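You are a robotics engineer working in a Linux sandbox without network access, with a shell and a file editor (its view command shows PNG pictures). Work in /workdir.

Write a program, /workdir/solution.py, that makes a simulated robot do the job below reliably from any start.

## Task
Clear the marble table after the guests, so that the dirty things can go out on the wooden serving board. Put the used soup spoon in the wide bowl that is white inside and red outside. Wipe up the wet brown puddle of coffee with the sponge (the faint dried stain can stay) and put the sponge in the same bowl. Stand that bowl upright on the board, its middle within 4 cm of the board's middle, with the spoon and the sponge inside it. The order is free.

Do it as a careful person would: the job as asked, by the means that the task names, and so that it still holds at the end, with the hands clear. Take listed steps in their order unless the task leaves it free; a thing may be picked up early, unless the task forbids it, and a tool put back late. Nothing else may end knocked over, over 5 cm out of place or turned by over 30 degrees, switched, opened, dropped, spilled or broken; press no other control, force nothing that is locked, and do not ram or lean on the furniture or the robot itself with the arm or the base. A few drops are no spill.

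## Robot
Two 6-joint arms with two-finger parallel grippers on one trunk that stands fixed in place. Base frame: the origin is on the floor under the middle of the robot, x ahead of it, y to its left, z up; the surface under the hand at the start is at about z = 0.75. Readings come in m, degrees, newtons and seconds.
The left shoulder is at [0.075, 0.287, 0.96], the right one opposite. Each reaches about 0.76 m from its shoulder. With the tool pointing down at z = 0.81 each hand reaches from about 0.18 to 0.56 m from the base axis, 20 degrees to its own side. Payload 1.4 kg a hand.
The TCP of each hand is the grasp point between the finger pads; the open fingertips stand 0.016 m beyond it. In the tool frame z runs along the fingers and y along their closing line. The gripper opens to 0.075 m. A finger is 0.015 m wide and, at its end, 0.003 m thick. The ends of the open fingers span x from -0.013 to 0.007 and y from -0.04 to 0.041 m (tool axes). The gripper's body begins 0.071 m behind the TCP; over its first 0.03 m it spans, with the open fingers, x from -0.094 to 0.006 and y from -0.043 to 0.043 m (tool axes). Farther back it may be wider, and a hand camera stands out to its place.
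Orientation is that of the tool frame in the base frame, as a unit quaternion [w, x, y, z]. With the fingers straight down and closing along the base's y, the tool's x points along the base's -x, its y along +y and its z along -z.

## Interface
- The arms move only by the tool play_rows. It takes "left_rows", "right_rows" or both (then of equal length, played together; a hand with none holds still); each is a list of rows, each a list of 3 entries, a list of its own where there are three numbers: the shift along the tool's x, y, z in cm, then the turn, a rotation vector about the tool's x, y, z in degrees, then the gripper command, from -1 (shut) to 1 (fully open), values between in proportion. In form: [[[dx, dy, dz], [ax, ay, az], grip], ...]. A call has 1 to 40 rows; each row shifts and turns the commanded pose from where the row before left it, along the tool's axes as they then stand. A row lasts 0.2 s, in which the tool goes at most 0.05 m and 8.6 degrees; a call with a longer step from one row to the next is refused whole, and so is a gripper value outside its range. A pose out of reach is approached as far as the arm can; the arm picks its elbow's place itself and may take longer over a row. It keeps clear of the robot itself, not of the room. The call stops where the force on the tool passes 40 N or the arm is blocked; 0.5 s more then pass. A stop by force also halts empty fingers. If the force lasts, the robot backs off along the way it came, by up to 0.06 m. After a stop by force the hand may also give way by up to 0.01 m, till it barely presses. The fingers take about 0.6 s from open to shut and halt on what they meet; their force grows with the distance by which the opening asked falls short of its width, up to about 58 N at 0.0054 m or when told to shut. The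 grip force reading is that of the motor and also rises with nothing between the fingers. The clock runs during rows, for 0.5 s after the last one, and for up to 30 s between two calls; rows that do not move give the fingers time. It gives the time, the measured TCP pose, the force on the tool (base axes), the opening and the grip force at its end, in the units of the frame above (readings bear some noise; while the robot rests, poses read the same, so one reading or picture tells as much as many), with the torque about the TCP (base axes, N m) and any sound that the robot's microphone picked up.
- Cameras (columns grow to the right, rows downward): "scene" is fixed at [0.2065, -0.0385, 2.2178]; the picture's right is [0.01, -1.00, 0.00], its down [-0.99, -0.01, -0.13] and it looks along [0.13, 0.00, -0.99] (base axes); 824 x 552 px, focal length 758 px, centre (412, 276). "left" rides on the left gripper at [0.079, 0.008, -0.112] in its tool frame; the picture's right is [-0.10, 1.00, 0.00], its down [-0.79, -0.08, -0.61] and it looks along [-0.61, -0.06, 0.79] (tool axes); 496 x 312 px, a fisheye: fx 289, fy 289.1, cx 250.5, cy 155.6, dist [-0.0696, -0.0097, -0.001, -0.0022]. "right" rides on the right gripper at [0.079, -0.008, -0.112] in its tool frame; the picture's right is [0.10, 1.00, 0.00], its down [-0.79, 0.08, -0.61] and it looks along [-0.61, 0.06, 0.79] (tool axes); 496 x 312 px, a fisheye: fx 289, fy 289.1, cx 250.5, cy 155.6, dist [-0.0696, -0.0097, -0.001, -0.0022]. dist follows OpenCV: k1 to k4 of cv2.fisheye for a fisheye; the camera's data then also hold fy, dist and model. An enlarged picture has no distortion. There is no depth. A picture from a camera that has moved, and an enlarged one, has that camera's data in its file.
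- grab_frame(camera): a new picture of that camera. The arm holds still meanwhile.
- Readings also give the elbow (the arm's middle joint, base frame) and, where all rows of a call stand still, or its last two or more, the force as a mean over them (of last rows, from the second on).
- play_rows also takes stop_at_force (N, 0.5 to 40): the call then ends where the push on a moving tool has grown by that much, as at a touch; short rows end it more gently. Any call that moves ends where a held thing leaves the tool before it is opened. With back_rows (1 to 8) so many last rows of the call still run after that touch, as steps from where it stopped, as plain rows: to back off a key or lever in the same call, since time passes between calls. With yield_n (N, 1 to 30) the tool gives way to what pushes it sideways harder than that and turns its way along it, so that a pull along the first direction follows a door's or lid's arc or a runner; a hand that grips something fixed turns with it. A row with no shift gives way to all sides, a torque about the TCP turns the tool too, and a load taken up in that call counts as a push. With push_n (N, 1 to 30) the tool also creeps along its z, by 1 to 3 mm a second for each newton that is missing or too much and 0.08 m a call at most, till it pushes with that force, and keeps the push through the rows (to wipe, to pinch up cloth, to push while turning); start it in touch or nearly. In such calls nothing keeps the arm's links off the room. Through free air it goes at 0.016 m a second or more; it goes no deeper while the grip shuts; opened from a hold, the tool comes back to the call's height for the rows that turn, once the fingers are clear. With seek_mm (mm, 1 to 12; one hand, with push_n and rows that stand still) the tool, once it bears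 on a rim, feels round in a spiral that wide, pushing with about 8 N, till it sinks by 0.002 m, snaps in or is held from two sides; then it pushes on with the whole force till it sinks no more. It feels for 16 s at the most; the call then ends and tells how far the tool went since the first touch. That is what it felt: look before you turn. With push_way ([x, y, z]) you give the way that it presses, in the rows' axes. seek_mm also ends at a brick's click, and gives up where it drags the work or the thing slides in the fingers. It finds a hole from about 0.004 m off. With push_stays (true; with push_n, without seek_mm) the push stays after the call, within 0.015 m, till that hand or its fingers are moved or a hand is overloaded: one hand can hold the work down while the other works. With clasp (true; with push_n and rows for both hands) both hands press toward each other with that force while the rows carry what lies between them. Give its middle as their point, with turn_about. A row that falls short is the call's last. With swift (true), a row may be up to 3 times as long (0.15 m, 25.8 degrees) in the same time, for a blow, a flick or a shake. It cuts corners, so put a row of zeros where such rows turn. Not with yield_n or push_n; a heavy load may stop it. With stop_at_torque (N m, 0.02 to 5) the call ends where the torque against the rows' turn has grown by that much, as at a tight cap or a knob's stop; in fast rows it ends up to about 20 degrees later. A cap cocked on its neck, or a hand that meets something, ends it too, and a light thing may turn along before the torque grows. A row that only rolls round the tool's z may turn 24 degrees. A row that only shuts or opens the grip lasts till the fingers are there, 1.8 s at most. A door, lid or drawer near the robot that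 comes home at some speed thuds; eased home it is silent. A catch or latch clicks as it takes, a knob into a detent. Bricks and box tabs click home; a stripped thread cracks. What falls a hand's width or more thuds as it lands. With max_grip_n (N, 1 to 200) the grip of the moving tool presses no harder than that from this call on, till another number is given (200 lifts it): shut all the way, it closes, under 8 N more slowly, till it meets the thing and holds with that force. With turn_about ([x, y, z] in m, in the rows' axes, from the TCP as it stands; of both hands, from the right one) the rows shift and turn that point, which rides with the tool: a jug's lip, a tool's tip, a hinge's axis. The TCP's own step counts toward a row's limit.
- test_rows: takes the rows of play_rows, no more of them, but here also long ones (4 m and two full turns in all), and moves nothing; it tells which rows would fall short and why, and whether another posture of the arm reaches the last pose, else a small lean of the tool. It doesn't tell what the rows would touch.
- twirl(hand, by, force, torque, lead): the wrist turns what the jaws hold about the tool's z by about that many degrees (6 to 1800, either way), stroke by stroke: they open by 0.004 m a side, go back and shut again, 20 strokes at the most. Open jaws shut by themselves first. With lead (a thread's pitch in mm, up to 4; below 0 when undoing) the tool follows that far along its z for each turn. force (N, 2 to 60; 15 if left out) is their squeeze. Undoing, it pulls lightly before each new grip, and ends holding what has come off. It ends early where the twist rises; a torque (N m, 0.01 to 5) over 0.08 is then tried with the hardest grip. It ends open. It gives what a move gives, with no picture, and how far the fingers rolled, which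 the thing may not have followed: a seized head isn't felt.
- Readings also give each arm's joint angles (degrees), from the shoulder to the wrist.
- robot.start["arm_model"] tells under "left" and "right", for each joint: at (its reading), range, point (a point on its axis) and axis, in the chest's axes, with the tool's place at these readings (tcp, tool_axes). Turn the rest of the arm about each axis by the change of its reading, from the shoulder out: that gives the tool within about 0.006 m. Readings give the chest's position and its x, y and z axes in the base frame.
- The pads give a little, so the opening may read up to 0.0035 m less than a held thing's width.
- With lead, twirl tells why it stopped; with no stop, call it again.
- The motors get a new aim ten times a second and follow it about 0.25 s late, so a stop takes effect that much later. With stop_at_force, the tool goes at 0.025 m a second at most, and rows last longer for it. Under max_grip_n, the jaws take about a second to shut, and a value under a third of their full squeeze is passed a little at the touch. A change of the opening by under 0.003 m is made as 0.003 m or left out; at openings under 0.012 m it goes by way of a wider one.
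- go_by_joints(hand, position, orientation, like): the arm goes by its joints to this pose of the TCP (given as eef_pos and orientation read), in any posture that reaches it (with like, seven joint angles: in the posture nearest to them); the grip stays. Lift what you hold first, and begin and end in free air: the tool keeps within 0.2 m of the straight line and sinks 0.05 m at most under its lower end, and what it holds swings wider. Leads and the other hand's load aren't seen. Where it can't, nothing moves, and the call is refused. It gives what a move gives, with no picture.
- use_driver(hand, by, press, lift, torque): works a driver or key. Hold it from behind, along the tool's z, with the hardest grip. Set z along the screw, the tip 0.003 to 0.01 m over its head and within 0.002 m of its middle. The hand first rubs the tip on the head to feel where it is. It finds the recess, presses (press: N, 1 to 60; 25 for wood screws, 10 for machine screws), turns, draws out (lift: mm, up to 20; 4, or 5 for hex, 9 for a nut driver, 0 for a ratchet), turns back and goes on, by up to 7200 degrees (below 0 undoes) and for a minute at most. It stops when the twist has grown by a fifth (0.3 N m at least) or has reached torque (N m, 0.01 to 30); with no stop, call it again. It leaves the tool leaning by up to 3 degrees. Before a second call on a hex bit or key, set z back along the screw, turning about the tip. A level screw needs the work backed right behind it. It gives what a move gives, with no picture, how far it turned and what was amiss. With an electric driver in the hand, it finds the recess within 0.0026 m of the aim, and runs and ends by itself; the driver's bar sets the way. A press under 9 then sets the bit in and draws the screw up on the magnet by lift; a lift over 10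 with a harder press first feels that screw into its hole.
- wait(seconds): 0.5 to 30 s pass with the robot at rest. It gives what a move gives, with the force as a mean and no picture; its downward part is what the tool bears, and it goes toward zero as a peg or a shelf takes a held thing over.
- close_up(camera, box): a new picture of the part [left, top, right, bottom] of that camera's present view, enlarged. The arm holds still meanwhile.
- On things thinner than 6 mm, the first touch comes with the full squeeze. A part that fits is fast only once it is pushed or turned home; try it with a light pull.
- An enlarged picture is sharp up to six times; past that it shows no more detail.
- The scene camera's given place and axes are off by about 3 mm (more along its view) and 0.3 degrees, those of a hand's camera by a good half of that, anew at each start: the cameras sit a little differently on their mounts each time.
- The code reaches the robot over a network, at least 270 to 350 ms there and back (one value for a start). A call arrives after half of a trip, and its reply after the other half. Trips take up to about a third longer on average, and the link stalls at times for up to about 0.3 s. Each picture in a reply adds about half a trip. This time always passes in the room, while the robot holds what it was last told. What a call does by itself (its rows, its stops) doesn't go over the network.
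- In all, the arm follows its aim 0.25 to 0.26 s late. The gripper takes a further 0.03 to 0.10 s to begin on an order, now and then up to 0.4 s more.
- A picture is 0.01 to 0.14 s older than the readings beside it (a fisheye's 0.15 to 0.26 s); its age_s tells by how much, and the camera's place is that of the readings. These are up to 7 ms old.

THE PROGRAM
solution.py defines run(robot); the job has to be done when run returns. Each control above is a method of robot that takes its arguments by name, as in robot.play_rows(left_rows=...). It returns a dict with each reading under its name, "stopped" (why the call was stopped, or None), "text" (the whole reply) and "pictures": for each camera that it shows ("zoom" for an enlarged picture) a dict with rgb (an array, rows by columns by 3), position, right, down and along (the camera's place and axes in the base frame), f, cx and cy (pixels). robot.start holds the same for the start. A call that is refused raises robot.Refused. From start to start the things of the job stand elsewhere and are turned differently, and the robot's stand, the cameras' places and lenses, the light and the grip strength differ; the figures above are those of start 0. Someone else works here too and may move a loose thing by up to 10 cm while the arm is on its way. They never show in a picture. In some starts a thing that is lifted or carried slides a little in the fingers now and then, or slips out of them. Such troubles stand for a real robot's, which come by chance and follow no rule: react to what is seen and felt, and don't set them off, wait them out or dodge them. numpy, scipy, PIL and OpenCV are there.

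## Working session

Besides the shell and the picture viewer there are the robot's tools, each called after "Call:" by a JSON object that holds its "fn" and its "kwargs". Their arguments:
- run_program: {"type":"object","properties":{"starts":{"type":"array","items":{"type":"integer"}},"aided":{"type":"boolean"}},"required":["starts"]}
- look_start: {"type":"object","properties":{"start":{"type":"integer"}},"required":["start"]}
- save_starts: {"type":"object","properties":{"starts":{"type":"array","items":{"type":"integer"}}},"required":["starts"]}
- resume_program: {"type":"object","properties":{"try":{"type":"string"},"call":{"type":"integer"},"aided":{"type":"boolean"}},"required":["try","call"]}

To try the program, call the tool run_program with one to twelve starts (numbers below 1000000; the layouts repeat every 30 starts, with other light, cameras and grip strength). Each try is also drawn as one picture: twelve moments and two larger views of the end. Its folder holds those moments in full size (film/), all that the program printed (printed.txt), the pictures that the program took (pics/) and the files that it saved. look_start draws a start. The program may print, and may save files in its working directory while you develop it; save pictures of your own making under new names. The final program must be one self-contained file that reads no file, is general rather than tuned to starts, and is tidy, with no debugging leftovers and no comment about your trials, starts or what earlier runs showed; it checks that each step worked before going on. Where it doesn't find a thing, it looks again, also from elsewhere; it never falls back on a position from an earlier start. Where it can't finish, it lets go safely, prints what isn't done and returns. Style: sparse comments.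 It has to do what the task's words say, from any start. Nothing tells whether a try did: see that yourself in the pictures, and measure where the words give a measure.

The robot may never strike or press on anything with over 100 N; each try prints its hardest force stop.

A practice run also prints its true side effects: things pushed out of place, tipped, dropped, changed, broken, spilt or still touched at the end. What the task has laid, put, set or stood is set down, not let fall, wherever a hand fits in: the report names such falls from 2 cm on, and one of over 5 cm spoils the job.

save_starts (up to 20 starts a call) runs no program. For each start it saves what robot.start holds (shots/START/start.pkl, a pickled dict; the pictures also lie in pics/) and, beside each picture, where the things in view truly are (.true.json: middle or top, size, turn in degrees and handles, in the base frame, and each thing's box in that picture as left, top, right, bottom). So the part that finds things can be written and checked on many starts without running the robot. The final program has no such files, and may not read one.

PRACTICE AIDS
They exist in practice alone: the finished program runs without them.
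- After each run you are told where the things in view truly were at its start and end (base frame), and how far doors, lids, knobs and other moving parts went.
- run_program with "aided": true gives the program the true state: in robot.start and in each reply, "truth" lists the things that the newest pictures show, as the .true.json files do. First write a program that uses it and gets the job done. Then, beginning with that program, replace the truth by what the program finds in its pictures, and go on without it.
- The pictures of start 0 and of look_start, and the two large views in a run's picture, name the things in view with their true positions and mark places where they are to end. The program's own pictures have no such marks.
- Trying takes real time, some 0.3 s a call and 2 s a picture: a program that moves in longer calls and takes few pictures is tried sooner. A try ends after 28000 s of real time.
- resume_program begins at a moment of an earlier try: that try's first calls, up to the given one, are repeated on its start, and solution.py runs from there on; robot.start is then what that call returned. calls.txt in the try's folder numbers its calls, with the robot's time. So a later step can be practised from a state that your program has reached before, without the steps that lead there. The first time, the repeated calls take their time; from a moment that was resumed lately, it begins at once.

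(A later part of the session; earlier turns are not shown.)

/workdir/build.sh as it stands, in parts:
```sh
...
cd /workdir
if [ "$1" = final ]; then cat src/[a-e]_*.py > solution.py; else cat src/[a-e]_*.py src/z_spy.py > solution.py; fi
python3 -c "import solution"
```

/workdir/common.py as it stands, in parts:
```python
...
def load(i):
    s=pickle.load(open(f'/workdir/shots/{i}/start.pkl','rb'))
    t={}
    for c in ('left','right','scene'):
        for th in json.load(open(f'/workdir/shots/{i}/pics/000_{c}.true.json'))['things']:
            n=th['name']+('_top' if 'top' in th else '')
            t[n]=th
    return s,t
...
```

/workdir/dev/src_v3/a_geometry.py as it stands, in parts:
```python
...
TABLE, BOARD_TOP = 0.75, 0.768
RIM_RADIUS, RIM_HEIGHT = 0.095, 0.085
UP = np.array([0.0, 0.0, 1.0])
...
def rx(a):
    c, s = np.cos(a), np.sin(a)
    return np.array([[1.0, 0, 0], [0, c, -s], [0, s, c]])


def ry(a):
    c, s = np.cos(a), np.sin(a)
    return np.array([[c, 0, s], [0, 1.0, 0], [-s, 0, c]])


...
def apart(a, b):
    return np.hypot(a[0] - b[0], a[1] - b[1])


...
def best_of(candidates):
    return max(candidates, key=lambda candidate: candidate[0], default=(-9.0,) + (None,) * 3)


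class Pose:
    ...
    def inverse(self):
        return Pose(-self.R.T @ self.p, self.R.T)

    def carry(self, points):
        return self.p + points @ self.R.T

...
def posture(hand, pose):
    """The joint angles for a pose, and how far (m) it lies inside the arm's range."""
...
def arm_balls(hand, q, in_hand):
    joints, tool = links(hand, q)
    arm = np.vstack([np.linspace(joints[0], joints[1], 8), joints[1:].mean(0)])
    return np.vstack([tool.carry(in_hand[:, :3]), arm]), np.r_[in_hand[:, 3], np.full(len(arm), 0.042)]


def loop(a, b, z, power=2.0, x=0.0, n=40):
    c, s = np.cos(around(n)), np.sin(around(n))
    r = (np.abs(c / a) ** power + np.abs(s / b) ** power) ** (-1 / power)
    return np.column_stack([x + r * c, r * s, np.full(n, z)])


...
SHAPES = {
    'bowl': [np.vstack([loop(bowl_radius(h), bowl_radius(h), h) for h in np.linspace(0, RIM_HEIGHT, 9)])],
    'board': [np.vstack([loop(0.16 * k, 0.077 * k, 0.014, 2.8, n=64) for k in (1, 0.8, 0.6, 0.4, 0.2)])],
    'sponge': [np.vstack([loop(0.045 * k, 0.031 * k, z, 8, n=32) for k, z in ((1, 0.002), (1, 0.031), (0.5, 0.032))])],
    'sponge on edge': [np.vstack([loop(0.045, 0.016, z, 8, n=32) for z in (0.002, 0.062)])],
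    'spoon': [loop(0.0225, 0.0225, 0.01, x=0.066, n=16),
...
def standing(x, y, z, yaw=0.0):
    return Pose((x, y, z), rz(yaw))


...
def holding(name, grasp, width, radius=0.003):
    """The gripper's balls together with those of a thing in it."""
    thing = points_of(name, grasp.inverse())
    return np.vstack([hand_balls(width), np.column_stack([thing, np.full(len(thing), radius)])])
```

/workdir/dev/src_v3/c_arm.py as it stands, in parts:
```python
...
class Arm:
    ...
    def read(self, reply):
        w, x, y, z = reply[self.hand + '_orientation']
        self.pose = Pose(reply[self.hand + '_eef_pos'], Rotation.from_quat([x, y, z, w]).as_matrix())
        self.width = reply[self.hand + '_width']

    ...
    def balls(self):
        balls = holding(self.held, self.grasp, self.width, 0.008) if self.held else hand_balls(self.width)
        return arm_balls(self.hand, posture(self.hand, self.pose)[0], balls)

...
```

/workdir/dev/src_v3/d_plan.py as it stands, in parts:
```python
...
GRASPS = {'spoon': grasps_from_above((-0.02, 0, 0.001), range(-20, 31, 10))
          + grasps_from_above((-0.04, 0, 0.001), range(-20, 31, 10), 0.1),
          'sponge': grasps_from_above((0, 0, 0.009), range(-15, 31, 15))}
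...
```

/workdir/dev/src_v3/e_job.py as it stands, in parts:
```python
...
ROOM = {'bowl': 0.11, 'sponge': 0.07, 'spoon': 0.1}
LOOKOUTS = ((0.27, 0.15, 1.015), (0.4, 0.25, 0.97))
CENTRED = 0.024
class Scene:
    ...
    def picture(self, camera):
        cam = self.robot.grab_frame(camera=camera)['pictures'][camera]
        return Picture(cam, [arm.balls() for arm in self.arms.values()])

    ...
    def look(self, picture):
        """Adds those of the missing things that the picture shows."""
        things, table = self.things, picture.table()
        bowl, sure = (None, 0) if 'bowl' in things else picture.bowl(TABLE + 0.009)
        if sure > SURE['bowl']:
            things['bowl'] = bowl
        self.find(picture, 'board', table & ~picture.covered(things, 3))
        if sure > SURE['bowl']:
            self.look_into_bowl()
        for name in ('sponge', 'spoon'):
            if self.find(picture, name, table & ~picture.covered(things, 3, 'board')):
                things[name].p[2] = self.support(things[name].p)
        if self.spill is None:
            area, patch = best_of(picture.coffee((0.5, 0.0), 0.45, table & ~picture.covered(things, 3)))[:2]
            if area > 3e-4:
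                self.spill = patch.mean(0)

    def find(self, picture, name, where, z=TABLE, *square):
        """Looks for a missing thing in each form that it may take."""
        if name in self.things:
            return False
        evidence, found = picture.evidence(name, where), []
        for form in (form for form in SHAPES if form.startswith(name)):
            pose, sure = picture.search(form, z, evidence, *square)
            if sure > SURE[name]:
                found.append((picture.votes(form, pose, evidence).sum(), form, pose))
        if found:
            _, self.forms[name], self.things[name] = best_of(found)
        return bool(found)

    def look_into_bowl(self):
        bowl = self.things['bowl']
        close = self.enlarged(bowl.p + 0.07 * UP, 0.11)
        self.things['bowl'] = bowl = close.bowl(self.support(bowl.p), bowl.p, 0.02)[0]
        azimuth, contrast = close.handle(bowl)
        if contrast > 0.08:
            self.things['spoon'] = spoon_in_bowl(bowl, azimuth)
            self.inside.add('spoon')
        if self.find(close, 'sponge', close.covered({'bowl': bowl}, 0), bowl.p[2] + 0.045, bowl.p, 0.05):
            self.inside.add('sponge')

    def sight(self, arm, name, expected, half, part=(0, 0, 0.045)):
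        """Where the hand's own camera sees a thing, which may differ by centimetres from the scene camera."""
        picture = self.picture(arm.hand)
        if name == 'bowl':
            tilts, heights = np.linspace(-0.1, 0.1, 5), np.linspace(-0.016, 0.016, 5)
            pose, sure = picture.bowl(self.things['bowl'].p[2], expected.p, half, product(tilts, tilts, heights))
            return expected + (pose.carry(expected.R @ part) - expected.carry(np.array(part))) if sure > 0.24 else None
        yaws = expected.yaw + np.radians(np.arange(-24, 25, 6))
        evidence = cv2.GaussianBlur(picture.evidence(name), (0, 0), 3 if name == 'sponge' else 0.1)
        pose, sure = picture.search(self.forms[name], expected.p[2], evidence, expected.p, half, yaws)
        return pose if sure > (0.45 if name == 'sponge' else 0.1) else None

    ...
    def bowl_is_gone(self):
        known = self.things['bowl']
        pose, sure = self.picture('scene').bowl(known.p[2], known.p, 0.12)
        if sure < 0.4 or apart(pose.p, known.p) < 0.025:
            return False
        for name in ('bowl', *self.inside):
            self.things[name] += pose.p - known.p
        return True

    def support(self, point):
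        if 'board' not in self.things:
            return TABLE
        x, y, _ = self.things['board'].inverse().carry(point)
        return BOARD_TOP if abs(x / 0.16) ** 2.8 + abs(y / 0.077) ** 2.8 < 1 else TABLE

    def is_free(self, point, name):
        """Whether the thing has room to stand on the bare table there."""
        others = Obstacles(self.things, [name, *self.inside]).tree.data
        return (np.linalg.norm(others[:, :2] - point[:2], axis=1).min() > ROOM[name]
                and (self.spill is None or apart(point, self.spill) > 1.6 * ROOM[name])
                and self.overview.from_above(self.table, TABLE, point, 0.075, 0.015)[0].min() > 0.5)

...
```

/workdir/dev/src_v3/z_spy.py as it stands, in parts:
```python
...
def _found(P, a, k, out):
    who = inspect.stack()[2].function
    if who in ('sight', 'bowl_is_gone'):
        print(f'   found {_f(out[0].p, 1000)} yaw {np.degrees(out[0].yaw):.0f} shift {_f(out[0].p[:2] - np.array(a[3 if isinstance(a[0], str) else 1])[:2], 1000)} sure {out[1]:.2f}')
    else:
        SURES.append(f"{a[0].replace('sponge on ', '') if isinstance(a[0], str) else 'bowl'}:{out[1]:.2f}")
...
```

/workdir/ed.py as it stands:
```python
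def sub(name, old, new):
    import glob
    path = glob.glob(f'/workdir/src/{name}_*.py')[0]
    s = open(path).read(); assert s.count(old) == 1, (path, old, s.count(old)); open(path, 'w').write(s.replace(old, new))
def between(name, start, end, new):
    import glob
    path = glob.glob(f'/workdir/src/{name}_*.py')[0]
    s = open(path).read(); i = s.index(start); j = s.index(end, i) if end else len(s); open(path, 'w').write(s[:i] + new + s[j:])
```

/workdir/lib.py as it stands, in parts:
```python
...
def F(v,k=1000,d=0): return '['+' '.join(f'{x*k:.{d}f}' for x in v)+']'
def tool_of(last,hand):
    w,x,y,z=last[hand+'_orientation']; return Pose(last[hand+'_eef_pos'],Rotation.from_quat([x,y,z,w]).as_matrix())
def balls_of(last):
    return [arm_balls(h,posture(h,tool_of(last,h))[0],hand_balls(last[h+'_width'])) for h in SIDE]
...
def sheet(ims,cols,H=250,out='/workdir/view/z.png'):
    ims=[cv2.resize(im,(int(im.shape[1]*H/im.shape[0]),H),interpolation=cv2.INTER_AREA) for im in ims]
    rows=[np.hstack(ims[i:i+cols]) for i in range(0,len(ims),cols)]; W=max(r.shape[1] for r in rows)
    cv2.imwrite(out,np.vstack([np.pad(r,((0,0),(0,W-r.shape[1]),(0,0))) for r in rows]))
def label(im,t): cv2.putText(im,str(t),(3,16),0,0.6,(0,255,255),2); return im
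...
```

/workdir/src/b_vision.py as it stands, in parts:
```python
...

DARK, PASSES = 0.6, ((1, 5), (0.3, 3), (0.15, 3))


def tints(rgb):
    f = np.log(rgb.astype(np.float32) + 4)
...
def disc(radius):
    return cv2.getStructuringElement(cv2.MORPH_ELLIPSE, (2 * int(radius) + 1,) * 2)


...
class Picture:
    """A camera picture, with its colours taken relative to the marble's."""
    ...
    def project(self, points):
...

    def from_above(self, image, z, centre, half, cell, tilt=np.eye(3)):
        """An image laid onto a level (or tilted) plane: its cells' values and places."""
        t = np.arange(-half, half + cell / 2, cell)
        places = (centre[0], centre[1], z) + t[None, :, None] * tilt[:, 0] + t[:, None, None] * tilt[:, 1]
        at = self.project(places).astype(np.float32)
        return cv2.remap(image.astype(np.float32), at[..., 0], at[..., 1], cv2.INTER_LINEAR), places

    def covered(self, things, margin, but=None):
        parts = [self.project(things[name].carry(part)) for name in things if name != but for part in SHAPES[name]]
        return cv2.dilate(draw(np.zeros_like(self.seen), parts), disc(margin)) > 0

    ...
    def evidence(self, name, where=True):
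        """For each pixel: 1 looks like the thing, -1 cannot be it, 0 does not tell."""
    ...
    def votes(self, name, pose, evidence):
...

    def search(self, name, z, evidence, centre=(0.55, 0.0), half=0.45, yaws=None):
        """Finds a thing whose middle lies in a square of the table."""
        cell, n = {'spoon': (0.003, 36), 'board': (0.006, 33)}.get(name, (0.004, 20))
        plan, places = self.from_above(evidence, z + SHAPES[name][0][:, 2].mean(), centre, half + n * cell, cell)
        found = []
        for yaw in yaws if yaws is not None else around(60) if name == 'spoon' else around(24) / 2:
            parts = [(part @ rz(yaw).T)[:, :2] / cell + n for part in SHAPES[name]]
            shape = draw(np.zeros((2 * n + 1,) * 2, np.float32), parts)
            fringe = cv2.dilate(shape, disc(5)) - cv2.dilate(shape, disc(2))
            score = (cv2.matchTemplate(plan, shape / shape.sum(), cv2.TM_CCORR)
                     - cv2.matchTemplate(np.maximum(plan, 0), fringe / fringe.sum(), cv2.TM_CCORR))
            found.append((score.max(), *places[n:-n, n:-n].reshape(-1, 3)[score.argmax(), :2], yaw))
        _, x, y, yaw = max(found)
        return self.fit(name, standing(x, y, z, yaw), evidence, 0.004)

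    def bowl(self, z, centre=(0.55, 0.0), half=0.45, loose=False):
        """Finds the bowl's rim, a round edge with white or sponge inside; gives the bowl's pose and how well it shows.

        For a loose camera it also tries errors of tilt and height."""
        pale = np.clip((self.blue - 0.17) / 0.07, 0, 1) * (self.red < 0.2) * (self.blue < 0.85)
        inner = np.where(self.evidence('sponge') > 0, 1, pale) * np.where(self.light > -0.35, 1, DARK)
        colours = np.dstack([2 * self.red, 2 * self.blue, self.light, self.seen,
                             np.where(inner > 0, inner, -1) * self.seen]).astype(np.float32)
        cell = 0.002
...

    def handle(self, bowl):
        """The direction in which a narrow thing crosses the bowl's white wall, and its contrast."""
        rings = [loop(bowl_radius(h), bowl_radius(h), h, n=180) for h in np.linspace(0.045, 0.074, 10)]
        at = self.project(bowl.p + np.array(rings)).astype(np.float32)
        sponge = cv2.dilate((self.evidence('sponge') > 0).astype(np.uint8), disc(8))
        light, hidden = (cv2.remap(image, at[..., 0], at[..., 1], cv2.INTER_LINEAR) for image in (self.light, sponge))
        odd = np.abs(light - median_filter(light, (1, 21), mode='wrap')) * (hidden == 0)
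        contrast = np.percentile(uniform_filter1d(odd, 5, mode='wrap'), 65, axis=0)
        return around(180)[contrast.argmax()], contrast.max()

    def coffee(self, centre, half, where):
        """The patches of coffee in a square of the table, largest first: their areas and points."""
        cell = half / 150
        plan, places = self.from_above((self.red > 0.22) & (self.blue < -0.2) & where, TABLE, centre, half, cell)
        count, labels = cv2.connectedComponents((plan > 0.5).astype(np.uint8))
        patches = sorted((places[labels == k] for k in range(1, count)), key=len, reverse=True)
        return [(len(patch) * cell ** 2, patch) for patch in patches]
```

View /workdir/view/z.png

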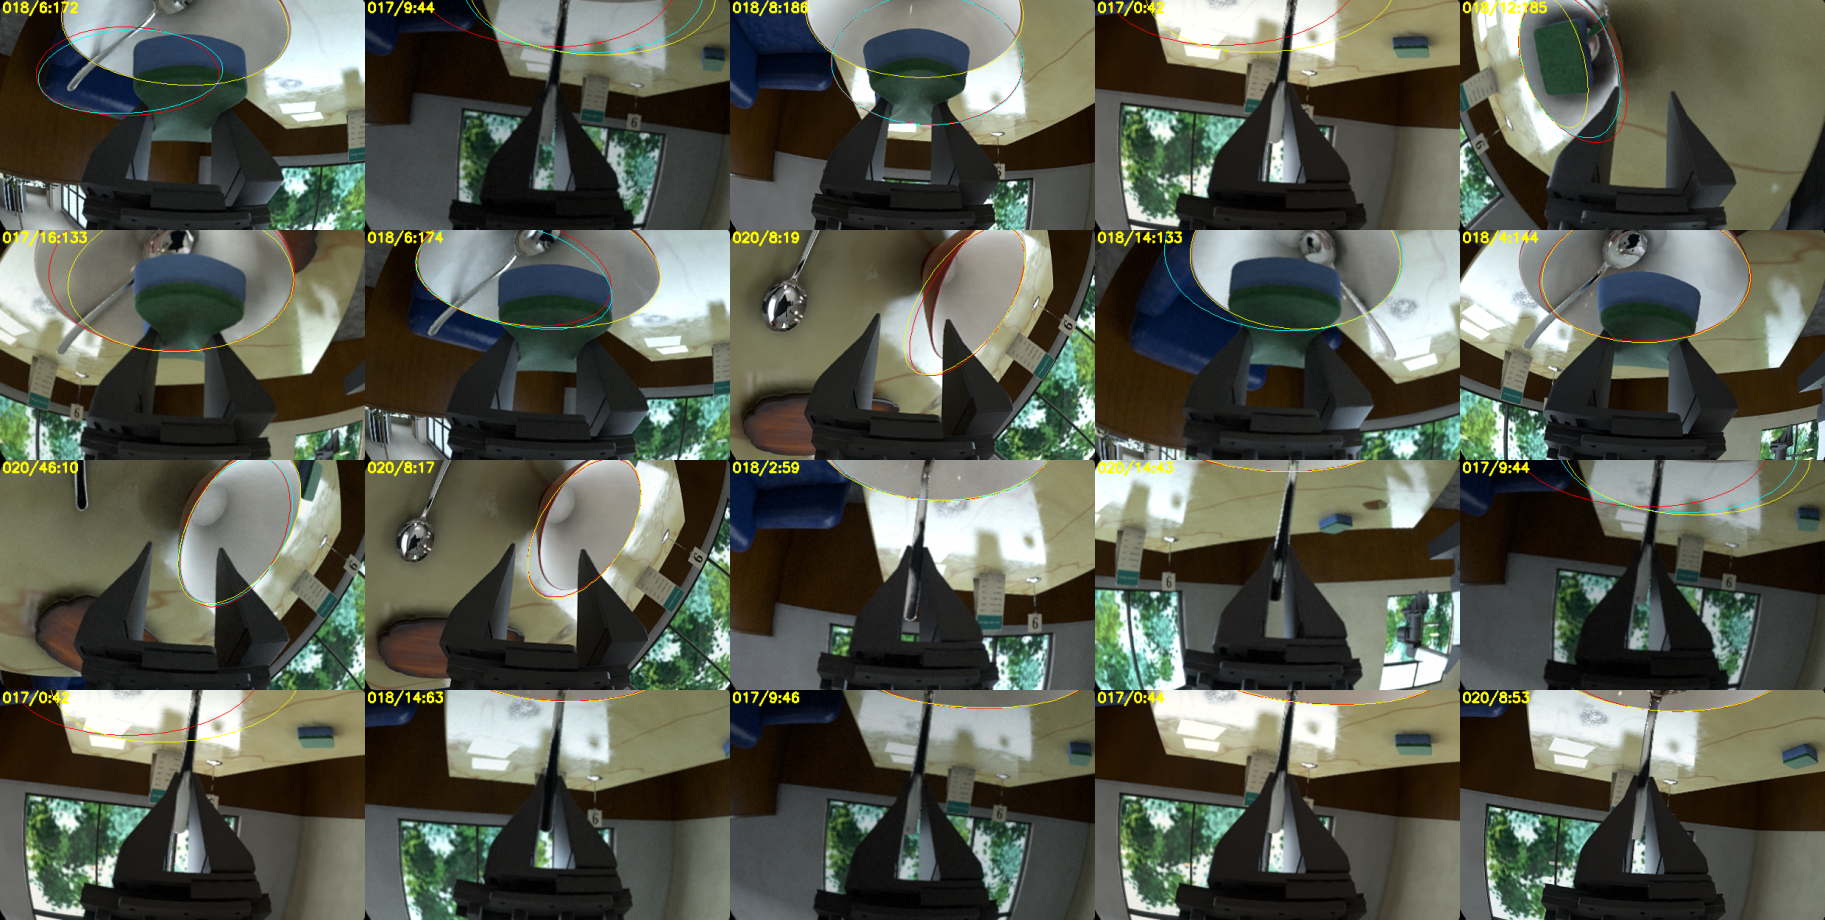

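```bash
cd /workdir && cat > t25.py <<'E'
from lib import *
from multiprocessing import Pool
cv2.setNumThreads(1)
views={v['id']:v for v in pickle.load(open('dev/bowl_views.pkl','rb'))}
def picture_of(fr):
    h='left' if np.linalg.norm(fr['cam']['position']-fr['last']['left_eef_pos'])<.16 else 'right'
    tool=tool_of(fr['last'],h); balls=balls_of(fr['last']); w=fr['last'][h+'_width']
    if fr['who'][1]=='lower_into_bowl' and w>.02:
        best=None; P=Picture(fr['cam'],balls); ev=P.evidence('sponge')
        g=max((g for g,_ in GRASPS['sponge']),key=lambda g:P.votes('sponge',tool@g.inverse(),ev).mean())
        balls.append(arm_balls(h,posture(h,tool)[0],holding('sponge',g,w,.008)))
    return Picture(fr['cam'],balls),tool,Pose(*fr['things']['bowl'])
def bowl3(self, z, centre, half, pivot, dark=.6, edge=.6, red=0.0, lam=0, grid=5, rounds=(.3,.15,.08), keep=6, cell=.002):
    pale = np.clip((self.blue - 0.17) / 0.07, 0, 1) * (self.red < 0.2) * (self.blue < 0.85)
    inner = np.where(self.evidence('sponge') > 0, 1, pale) * np.where(self.light > -0.35, 1, dark)
    inner = np.where(inner > 0, inner, -1) - red*np.clip((self.red-.2)/.3,0,1)
    colours = np.dstack([2 * self.red, 2 * self.blue, self.light, self.seen, inner * self.seen]).astype(np.float32)
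    n=int(.11/cell+.5)
    y, x = np.mgrid[-n:n+1, -n:n+1] * cell
    off, angle = np.hypot(x, y) - (RIM_RADIUS - 0.0015), np.arctan2(y, x)
    step = -np.sign(off) * np.clip(1 - np.abs(off) / 0.012, 0, 1)
    step = np.where(step > 0, step / step[step > 0].sum(), -step / step[step < 0].sum()) / 2
    line = np.clip(1 - np.abs(off - 0.001) / 0.004, 0, 1)
    rim = np.dstack([step, *(edge * line / line.sum() * f(2 * angle) for f in (np.cos, np.sin))]).astype(np.float32)
    c0=np.array([centre[0],centre[1],z+RIM_HEIGHT])
    def match(error):
        tilt = rx(0.1 * error[0]) @ ry(0.1 * error[1])
        c=pivot+tilt@(c0-pivot)+.016*error[2]*UP
        plan, places = self.from_above(colours, c[2], c, half + n*cell, cell, tilt)
        gy, gx = np.gradient(plan[..., :3], axis=(0, 1))
        weight = (cv2.erode(plan[..., 3], disc(2)) > 0.99) / ((gx ** 2 + gy ** 2).sum(-1) + 0.03 ** 2)
        layers = np.dstack([plan[..., 4], weight * (gx ** 2 - gy ** 2).sum(-1), weight * (2 * gx * gy).sum(-1)])
        P=places[n:-n,n:-n]
        score = cv2.matchTemplate(layers, rim, cv2.TM_CCORR) - 0.015 * error @ error - lam*((P-c)**2).sum(-1)
        middle = P.reshape(-1, 3)[score.argmax()]
        return score.max(), Pose(middle - RIM_HEIGHT * tilt[:, 2], tilt), error
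    found=[match(np.array(e)) for e in product(np.linspace(-1,1,grid),repeat=3)]
    steps=np.vstack([list(product((-1,1),repeat=3)),np.eye(3),-np.eye(3)])
    for span in rounds:
        found=sorted(found,key=lambda f:-f[0])[:keep]
        found+=[match(f[2]+span*s) for f in found for s in steps]
    return best_of(found)
def job(a):
    k,var=a; P,tool,b=picture_of(views[k]); out=[]
    for kw in var:
        s,p,e=bowl3(P,b.p[2],b.p,.046,tool.p,**kw); out.append((p.p,p.R,s,e))
    return out
HARD='018/6:172 018/8:186 018/12:185 018/12:176 017/16:133 018/6:174 020/8:19 020/8:17 018/14:133 018/4:144 020/46:10 018/2:59 020/14:43 020/8:53 015/12:121 020/42:177 020/42:205 020/42:223 020/42:209 018/12:191'.split()
if __name__=='__main__':
    var=eval(sys.argv[1]); ims=[]
    for k,out in zip(HARD,Pool(2).map(job,[(k,var) for k in HARD])):
        P,tool,b=picture_of(views[k]); im=P.cam['rgb'][...,::-1].copy()
        print(k,*[f"{F(Pose(p,R).carry(.085*UP)-b.carry(.085*UP))}{F(e,1,1)} {sc:.2f} |" for p,R,sc,e in out])
        for (p,R,_,_),col in zip(out,((0,0,255),(255,255,0),(0,255,255))):
            cv2.polylines(im,[P.project(Pose(p,R).carry(loop(.095,.095,.085,n=90))).round().astype(np.int32)],True,col,1)
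        ims.append(label(im,k))
    sheet(ims,5,230)
E
export OMP_NUM_THREADS=1 OPENBLAS_NUM_THREADS=1; time python3 t25.py "dict(lam=30),dict(lam=30,red=2),dict(lam=30,red=2,edge=1.0)"
```

```text
018/6:172 [-0 -1 5][0.5 0.1 0.4] 0.33 | [1 -1 5][0.5 0.1 0.3] 0.38 | [0 -1 5][0.5 -0.1 0.3] 0.51 |
018/8:186 [-4 -4 -9][0.0 1.2 -0.5] 0.28 | [-4 -5 -9][-0.1 1.3 -0.5] 0.28 | [-3 -3 -11][-0.1 1.3 -0.6] 0.39 |
018/12:185 [6 21 14][0.4 -0.5 0.3] 0.38 | [8 24 13][0.6 -0.6 0.1] 0.43 | [6 21 14][0.4 -0.5 0.3] 0.60 |
018/12:176 [4 21 16][0.3 -0.7 0.3] 0.38 | [4 21 16][0.3 -0.7 0.3] 0.43 | [4 21 16][0.3 -0.7 0.3] 0.60 |
017/16:133 [-4 -0 4][-0.1 -0.1 0.2] 0.36 | [-5 2 3][-0.1 -0.3 0.1] 0.38 | [-4 -0 4][-0.1 -0.1 0.2] 0.54 |
018/6:174 [-2 2 4][0.4 0.0 0.3] 0.39 | [-2 2 4][0.4 0.0 0.3] 0.48 | [-2 2 5][0.4 0.1 0.3] 0.63 |
020/8:19 [11 -8 -29][0.1 0.7 -1.3] 0.48 | [11 -6 -30][-0.0 0.7 -1.3] 0.61 | [11 -6 -30][-0.0 0.7 -1.3] 0.79 |
020/8:17 [5 -6 -27][-0.1 0.7 -1.1] 0.51 | [5 -6 -27][-0.1 0.7 -1.1] 0.62 | [7 -8 -29][0.1 0.6 -1.4] 0.83 |
018/14:133 [3 -3 4][-0.1 -0.1 0.2] 0.25 | [4 -5 3][-0.1 -0.3 0.1] 0.25 | [3 -3 4][-0.1 -0.1 0.2] 0.37 |
018/4:144 [3 -3 -3][-0.3 0.3 -0.1] 0.37 | [3 -1 -3][-0.3 0.1 -0.1] 0.40 | [3 -1 -2][-0.7 0.3 -0.1] 0.51 |
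020/46:10 [0 0 13][0.6 -0.1 0.6] 0.61 | [0 0 13][0.6 -0.1 0.6] 0.67 | [0 0 13][0.6 -0.1 0.6] 0.88 |
018/2:59 [8 4 3][0.0 0.2 0.1] 0.24 | [8 4 3][0.0 0.2 0.1] 0.24 | [12 8 3][-0.3 0.4 0.1] 0.37 |
020/14:43 [15 9 1][-0.3 -0.3 0.0] 0.32 | [15 9 1][-0.3 -0.3 0.0] 0.32 | [16 15 1][-0.7 -0.2 -0.1] 0.40 |
020/8:53 [-4 8 -10][-0.5 0.7 -0.9] 0.22 | [-4 8 -10][-0.5 0.7 -0.9] 0.22 | [-4 8 -10][-0.5 0.7 -0.9] 0.32 |
015/12:121 [-1 21 15][0.3 -0.3 0.6] 0.37 | [1 23 12][0.4 -0.5 0.3] 0.41 | [1 23 12][0.4 -0.5 0.3] 0.57 |
020/42:177 [3 9 14][0.3 -0.4 0.5] 0.59 | [3 9 14][0.3 -0.4 0.5] 0.72 | [3 9 14][0.3 -0.4 0.5] 0.89 |
020/42:205 [4 5 14][0.4 -0.7 0.3] 0.62 | [4 5 14][0.4 -0.7 0.3] 0.79 | [4 5 14][0.4 -0.7 0.3] 0.99 |
020/42:223 [2 7 14][0.4 -0.6 0.4] 0.61 | [2 7 14][0.4 -0.6 0.4] 0.77 | [2 7 14][0.4 -0.6 0.4] 0.96 |
020/42:209 [2 5 13][0.4 -0.7 0.5] 0.52 | [2 5 14][0.3 -0.7 0.5] 0.62 | [2 5 13][0.4 -0.7 0.5] 0.78 |
018/12:191 [3 29 14][0.4 -0.7 0.3] 0.37 | [3 26 15][0.3 -0.7 0.4] 0.41 | [3 26 15][0.3 -0.7 0.4] 0.56 |
real	1m19.560s
user	2m22.117s
sys	0m0.281s
```

View /workdir/view/z.png

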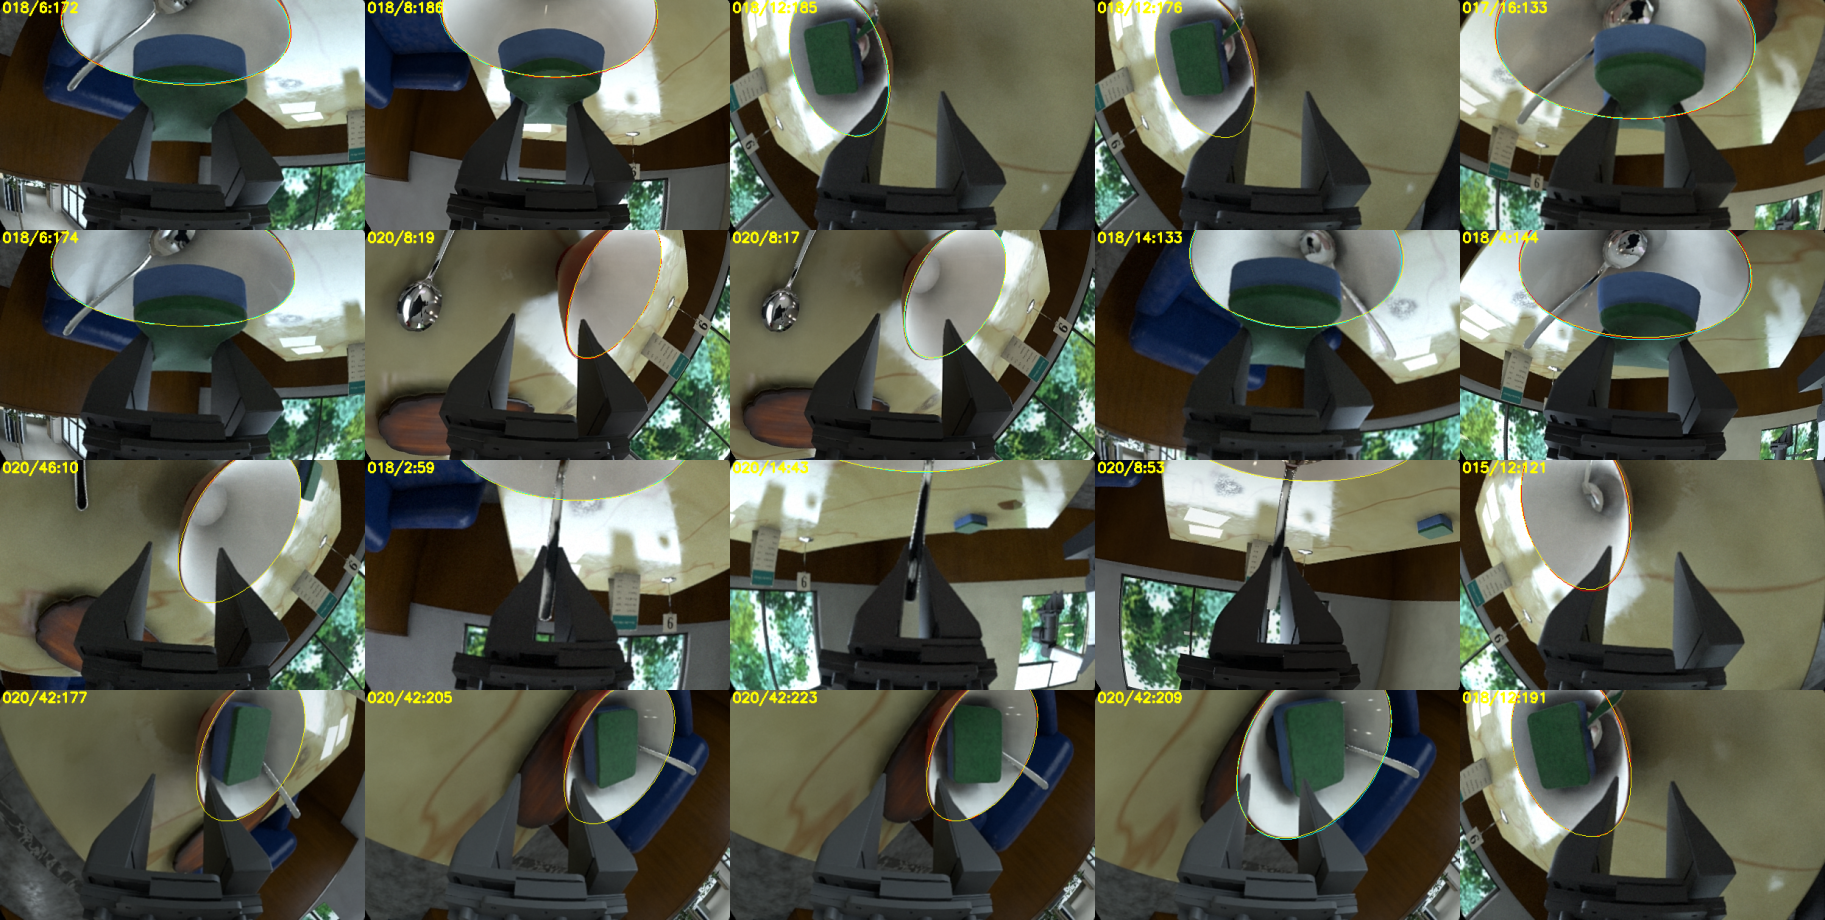

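```bash
cd /workdir && python3 - <<'E'
from ed import *
sub('b',"DARK, PASSES = 0.6, ((1, 5), (0.3, 3), (0.15, 3))\n\n\n","")
between('b',"    def bowl(self, z,","    def handle(self","""    def bowl(self, guess, half, pivot=None):
        \"\"\"Finds the bowl's rim, a round edge with white or sponge inside; gives the bowl's pose and how well it shows.

        With a pivot, the camera may be off in height and tilted about that point.\"\"\"
        pale = np.clip((self.blue - 0.17) / 0.07, 0, 1) * (self.red < 0.2) * (self.blue < 0.85)
        inner = np.where(self.evidence('sponge') > 0, 1, pale) * np.where(self.light > -0.35, 1, 0.6)
        inner = np.where(inner > 0, inner, -1 - np.clip(6 * (self.red - 0.2), 0, 2)) * self.seen
        colours = np.dstack([2 * self.red, 2 * self.blue, self.light, self.seen, inner])
        cell, rim = 0.002, guess + RIM_HEIGHT * UP
        pivot, doubt = (rim, 0) if pivot is None else (pivot, 30)
        y, x = np.mgrid[-55:56, -55:56] * cell
        off, angle = np.hypot(x, y) - (RIM_RADIUS - 0.0015), np.arctan2(y, x)
        step = -np.sign(off) * np.clip(1 - np.abs(off) / 0.012, 0, 1)
        step = np.where(step > 0, step / step[step > 0].sum(), -step / step[step < 0].sum()) / 2
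        line = np.clip(1 - np.abs(off - 0.001) / 0.004, 0, 1)
        ring = np.dstack([step, *(0.8 * line / line.sum() * f(2 * angle) for f in (np.cos, np.sin))]).astype(np.float32)

        def match(error):
            tilt = rx(0.1 * error[0]) @ ry(0.1 * error[1])
            centre = pivot + tilt @ (rim - pivot) + 0.018 * error[2] * UP
            plan, places = self.from_above(colours, centre, half + 0.11, cell, tilt)
            gy, gx = np.gradient(plan[..., :3], axis=(0, 1))
            weight = (cv2.erode(plan[..., 3], disc(2)) > 0.99) / ((gx ** 2 + gy ** 2).sum(-1) + 0.03 ** 2)
            layers = np.dstack([plan[..., 4], weight * (gx ** 2 - gy ** 2).sum(-1), weight * (2 * gx * gy).sum(-1)])
            places = places[55:-55, 55:-55].reshape(-1, 3)
            score = cv2.matchTemplate(layers, ring, cv2.TM_CCORR).ravel() - doubt * ((places - centre) ** 2).sum(1)
            return score.max() - 0.015 * error @ error, error, Pose(places[score.argmax()] - RIM_HEIGHT * tilt[:, 2], tilt)

        found = [match(np.array(error)) for error in product(np.linspace(-1, 1, 5) if doubt else [0], repeat=3)]
        moves = np.vstack([list(product((-1, 1), repeat=3)), np.eye(3), -np.eye(3)])
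        for span in (0.3, 0.15, 0.08) if doubt else ():
            found = sorted(found, key=lambda each: -each[0])[:6]
            found += [match(error + span * move) for _, error, _ in found for move in moves]
        sure, _, pose = best_of(found)
        return pose, sure

""")
sub('b',"def from_above(self, image, z, centre, half, cell, tilt=np.eye(3)):","def from_above(self, image, centre, half, cell, tilt=np.eye(3)):")
sub('b',"places = (centre[0], centre[1], z) + t[None","places = centre + t[None")
sub('b',"def search(self, name, z, evidence, centre=(0.55, 0.0), half=0.45, yaws=None):","def search(self, name, evidence, centre, half, yaws=None):")
sub('b',"self.from_above(evidence, z + SHAPES[name][0][:, 2].mean(), centre, half + n * cell, cell)","self.from_above(evidence, centre + SHAPES[name][0][:, 2].mean() * UP, half + n * cell, cell)")
sub('b',"standing(x, y, z, yaw), evidence, 0.004)","standing(x, y, centre[2], yaw), evidence, 0.004)")
sub('b',"& where, TABLE, centre, half, cell)","& where, centre, half, cell)")
sub('e',"LOOKOUTS =","MIDDLE, SPAN = np.array([0.55, 0.0, TABLE]), 0.45\nLOOKOUTS =")
sub('e',"picture.bowl(TABLE + 0.009)","picture.bowl(MIDDLE + 0.009 * UP, SPAN)")
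sub('e',"picture.coffee((0.5, 0.0), 0.45,","picture.coffee(MIDDLE, SPAN,")
sub('e',"def find(self, picture, name, where, z=TABLE, *square):","def find(self, picture, name, where, centre=MIDDLE, half=SPAN):")
sub('e',"picture.search(form, z, evidence, *square)","picture.search(form, evidence, centre, half)")
sub('e',"close.bowl(self.support(bowl.p), bowl.p, 0.02)[0]","close.bowl(np.r_[bowl.p[:2], self.support(bowl.p)], 0.02)[0]")
sub('e',"bowl.p[2] + 0.045, bowl.p, 0.05)","bowl.p + 0.045 * UP, 0.05)")
sub('e',"""            tilts, heights = np.linspace(-0.1, 0.1, 5), np.linspace(-0.016, 0.016, 5)
            pose, sure = picture.bowl(self.things['bowl'].p[2], expected.p, half, product(tilts, tilts, heights))
            return expected + (pose.carry(expected.R @ part) - expected.carry(np.array(part))) if sure > 0.24 else None
""","""            pose, sure = picture.bowl(self.things['bowl'].p, 0.046, arm.pose.p)
            seen = expected + (pose.carry(expected.R @ part) - expected.carry(np.array(part)))
            return seen if sure > (0.25 if arm.held else 0.38) and apart(seen.p, expected.p) < half else None
""")
sub('e',"picture.search(self.forms[name], expected.p[2], evidence, expected.p, half, yaws)","picture.search(self.forms[name], evidence, expected.p, half, yaws)")
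sub('e',".bowl(known.p[2], known.p, 0.12)",".bowl(known.p, 0.12)")
sub('e',"from_above(self.table, TABLE, point, 0.075, 0.015)","from_above(self.table, np.array(point), 0.075, 0.015)")
s=open('src/z_spy.py').read()
s=s.replace("np.array(a[3 if isinstance(a[0], str) else 1])[:2]","np.array(a[2 if isinstance(a[0], str) else 0])[:2]")
open('src/z_spy.py','w').write(s)
E
cat > t26.py <<'E'
from lib import *
from common import load
from t25 import views,picture_of
M=np.array([.55,0,.759]); res=[]
for i in list(range(20))+list(range(30,50))+list(range(60,80)):
    s,t=load(i); P=Picture(s['pictures']['scene'],balls_of(s)); p,sc=P.bowl(M,.45)
    e=p.p[:2]-t['noodle bowl']['centre'][:2]
    P.seen&=~P.covered({'bowl':p},10); q,bg=P.bowl(M,.45); res.append((sc,bg,*e*1000))
res=np.array(res); print('score',np.sort(res[:,0])[:4].round(2),'background',np.sort(res[:,1])[-4:].round(2),'err',res[:,2:].mean(0).round(1),res[:,2:].std(0).round(1))
g=[]
for d in sorted(glob.glob('runs/01[78]*')+glob.glob('runs/020*')):
    try: frs=pickle.load(open(d+'/frames.pkl','rb'))
    except Exception: continue
    for fr in frs:
        if fr['who'][0]=='bowl_is_gone':
            b=Pose(*fr['things']['bowl']); P=Picture(fr['cam'],balls_of(fr['last'])); p,sc=P.bowl(b.p,.12); g.append((sc,apart(p.p,b.p)*1000))
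g=np.array(g); print('arm above',np.sort(g[:,0])[:6].round(2),np.sort(g[:,1])[-6:].round())
for k,fr in views.items():
    if fr['who'][1]=='approach' and 'bowl' in fr['truth'] and apart(fr['truth']['bowl']['centre'],fr['things']['bowl'][0])>.025:
        P,tool,b=picture_of(fr); p,sc=P.bowl(b.p,.046,tool.p); print(k,'moved',F(fr['truth']['bowl']['centre'][:2]-b.p[:2]),'fit',F(p.p-b.p),round(sc,2))
E
python3 t26.py
```

```text
score [1.5  1.5  1.51 1.51] background [0.35 0.35 0.36 0.38] err [-0.4 -1.6] [4.1 3.9]
arm above [0.65 0.72 0.74 0.76 0.77 0.78] [ 2.  2.  2.  3.  3. 76.]
018/6:8 moved [-67 57] fit [-47 48 15] 0.84
018/8:8 moved [46 -6] fit [33 -46 -5] 0.55
020/33:8 moved [60 -31] fit [40 -34 -9] 0.68
020/8:8 moved [-6 58] fit [-14 38 -15] 1.1
```

```bash
cd /workdir && grep -v '^\.\.\.' runs/020_start14/printed.txt | sed -n '/^#100 /,$p' | cut -c1-200
```

```text
#100 185s l jaws<set_down p[413 8 864] err[4 -0 2] rot[-0.2 -0.4 0.2] F[0 -0 -2] w0.2 g0 
#101 189s l travel<park p[200 450 1001] err[-0 -0 1] rot[0.3 0.1 0.5] F[0 0 1] w0.2 g0 
#102 pic scene survey sponge[418 -3 766]top0.782
#103 pic zoom look_into_bowl
#104 pic zoom survey
== survey {'bowl': ('[536 -330 768]', 0), 'board': ('[535 -351 750]', 163), 'spoon': ('[564 -281 826]', -120), 'sponge': ('[422 -7 750]', 131)} in {'spoon'} coffee None sponge 
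   bowl:1.36 board:0.69 bowl:1.23 handle:0.58 sponge:0.00 edge:0.00 sponge:0.99 edge:0.99 
-- plan_pick sponge ease 1.00 right 0.0s uses 16 best 1.00
-- plan_pick sponge ease 0.74 right 0.0s uses 8 best 0.74
#105 199s r travel<approach p[424 -8 877] err[1 -2 0] rot[-0.0 -0.1 -0.1] F[-8 -10 -1] w74.5 g0 
#106 200s r line<approach p[423 -8 847] err[1 -1 -0] rot[-0.2 -0.2 0.0] F[4 5 2] w74.5 g0 
#107 pic right sight
   found [418 14 750] yaw 134 shift [-4 21] sure 1.00
#108 203s r line<approach p[420 14 813] err[2 1 1] rot[0.1 -0.2 0.1] F[-7 -7 1] w74.5 g0 
#109 pic right sight
   found [417 13 750] yaw 135 shift [-1 -1] sure 1.00
#110 204s r line<approach p[414 9 805] err[-3 -3 -7] rot[-0.8 0.7 0.0] F[5 4 -3] w74.5 g0 
#111 pic right sight
   found [417 13 750] yaw 134 shift [-0 1] sure 1.00
#112 206s r line<approach p[416 14 812] err[-0 0 -0] rot[-0.0 -0.1 0.1] F[-3 -4 -1] w74.5 g0 
#113 pic right sight
   found [417 13 750] yaw 134 shift [0 0] sure 1.00
#114 209s r line<touch_down p[418 16 775] err[1 3 7] rot[0.6 -0.4 -0.0] F[-0 -0 2] w74.5 g0 
#115 210s r line<take p[416 13 785] err[-1 0 2] rot[-0.1 0.1 0.1] F[-0 -1 -3] w74.5 g0 
#116 214s r jaws<close_on p[418 17 793] err[2 4 10] rot[0.7 -0.5 0.1] F[0 0 1] w32.2 g7 
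#117 216s r line<take p[417 14 822] err[0 1 3] rot[0.3 -0.2 0.1] F[-0 1 -2] w29.5 g7 
#118 221s r travel<lower_into_bowl p[540 -340 939] err[9 -1 1] rot[-0.5 -1.4 0.1] F[7 -0 3] w29.5 g7 
#119 222s r line<lower_into_bowl p[532 -341 914] err[1 -2 -4] rot[-0.5 0.8 -0.0] F[9 0 1] w29.5 g7 
#120 pic scene bowl_is_gone sponge[528 -342 886]top0.907
   found [534 -330 768] yaw 0 shift [-2 0] sure 0.54
#121 pic right sight
   found [542 -328 768] yaw 0 shift [6 2] sure 0.62
#122 226s r line<lower_into_bowl p[534 -335 890] err[-1 2 -3] rot[-0.2 0.5 0.2] F[6 -1 2] w29.5 g7 
#123 pic right sight sponge[530 -339 863]top0.884
   found [541 -325 768] yaw 0 shift [1 3] sure 0.70
#124 228s r line<set_down p[533 -333 887] err[-1 0 1] rot[0.1 -0.1 -0.3] F[4 -0 0] w29.5 g7 
#125 229s r line<touch_down p[534 -333 873] err[-0 0 -1] rot[0.1 -0.5 -0.0] F[3 0 0] w29.5 g6 
#126 231s r line<touch_down p[535 -333 869] err[1 1 1] rot[0.1 -0.6 -0.1] F[9 -1 1] w29.5 g8 
#127 232s r line<touch_down p[533 -333 864] err[-1 0 2] rot[0.1 -0.5 -0.0] F[-9 0 -1] w29.5 g7 
#128 233s r line<touch_down p[535 -333 862] err[1 0 7] rot[0.0 -0.9 -0.0] F[-0 -0 2] w29.5 g7 
#129 235s r line<touch_down p[535 -333 859] err[1 1 9] rot[0.1 -1.1 -0.0] F[-1 0 2] w26.8 g8 
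#130 236s r line<set_down p[537 -332 876] err[3 1 9] rot[0.3 -1.1 -0.0] F[2 -0 -1] w26.8 g8 
#131 238s r jaws<let_go p[539 -332 879] err[5 2 11] rot[0.2 -1.6 -0.0] F[3 0 0] w74.9 g0 
#132 240s r line<set_down p[535 -333 901] err[1 1 4] rot[0.2 -0.7 -0.0] F[5 -0 -2] w74.9 g0 
#133 242s r line<set_down p[564 -333 966] err[30 1 9] rot[0.4 -8.0 0.1] F[-15 -1 -7] w74.9 g0 
#134 247s r jaws<set_down p[566 -332 966] err[32 2 8] rot[0.3 -8.2 -0.0] F[-5 0 -3] w0.0 g0 
#135 254s r travel<park p[202 -449 1000] err[1 1 0] rot[-0.6 0.3 -0.1] F[4 -2 1] w0.0 g0 
#136 pic scene survey sponge[526 -331 827]top0.858
#137 pic zoom look_into_bowl
#138 pic zoom survey
== survey {'bowl': ('[536 -330 768]', 0), 'board': ('[535 -351 750]', 163), 'spoon': ('[564 -281 826]', -120), 'sponge': ('[533 -330 813]', 100)} in {'spoon', 'sponge'} coffee None sponge 
   bowl:1.37 board:0.70 bowl:1.24 handle:0.46 sponge:0.99 edge:0.99 
All done.
```

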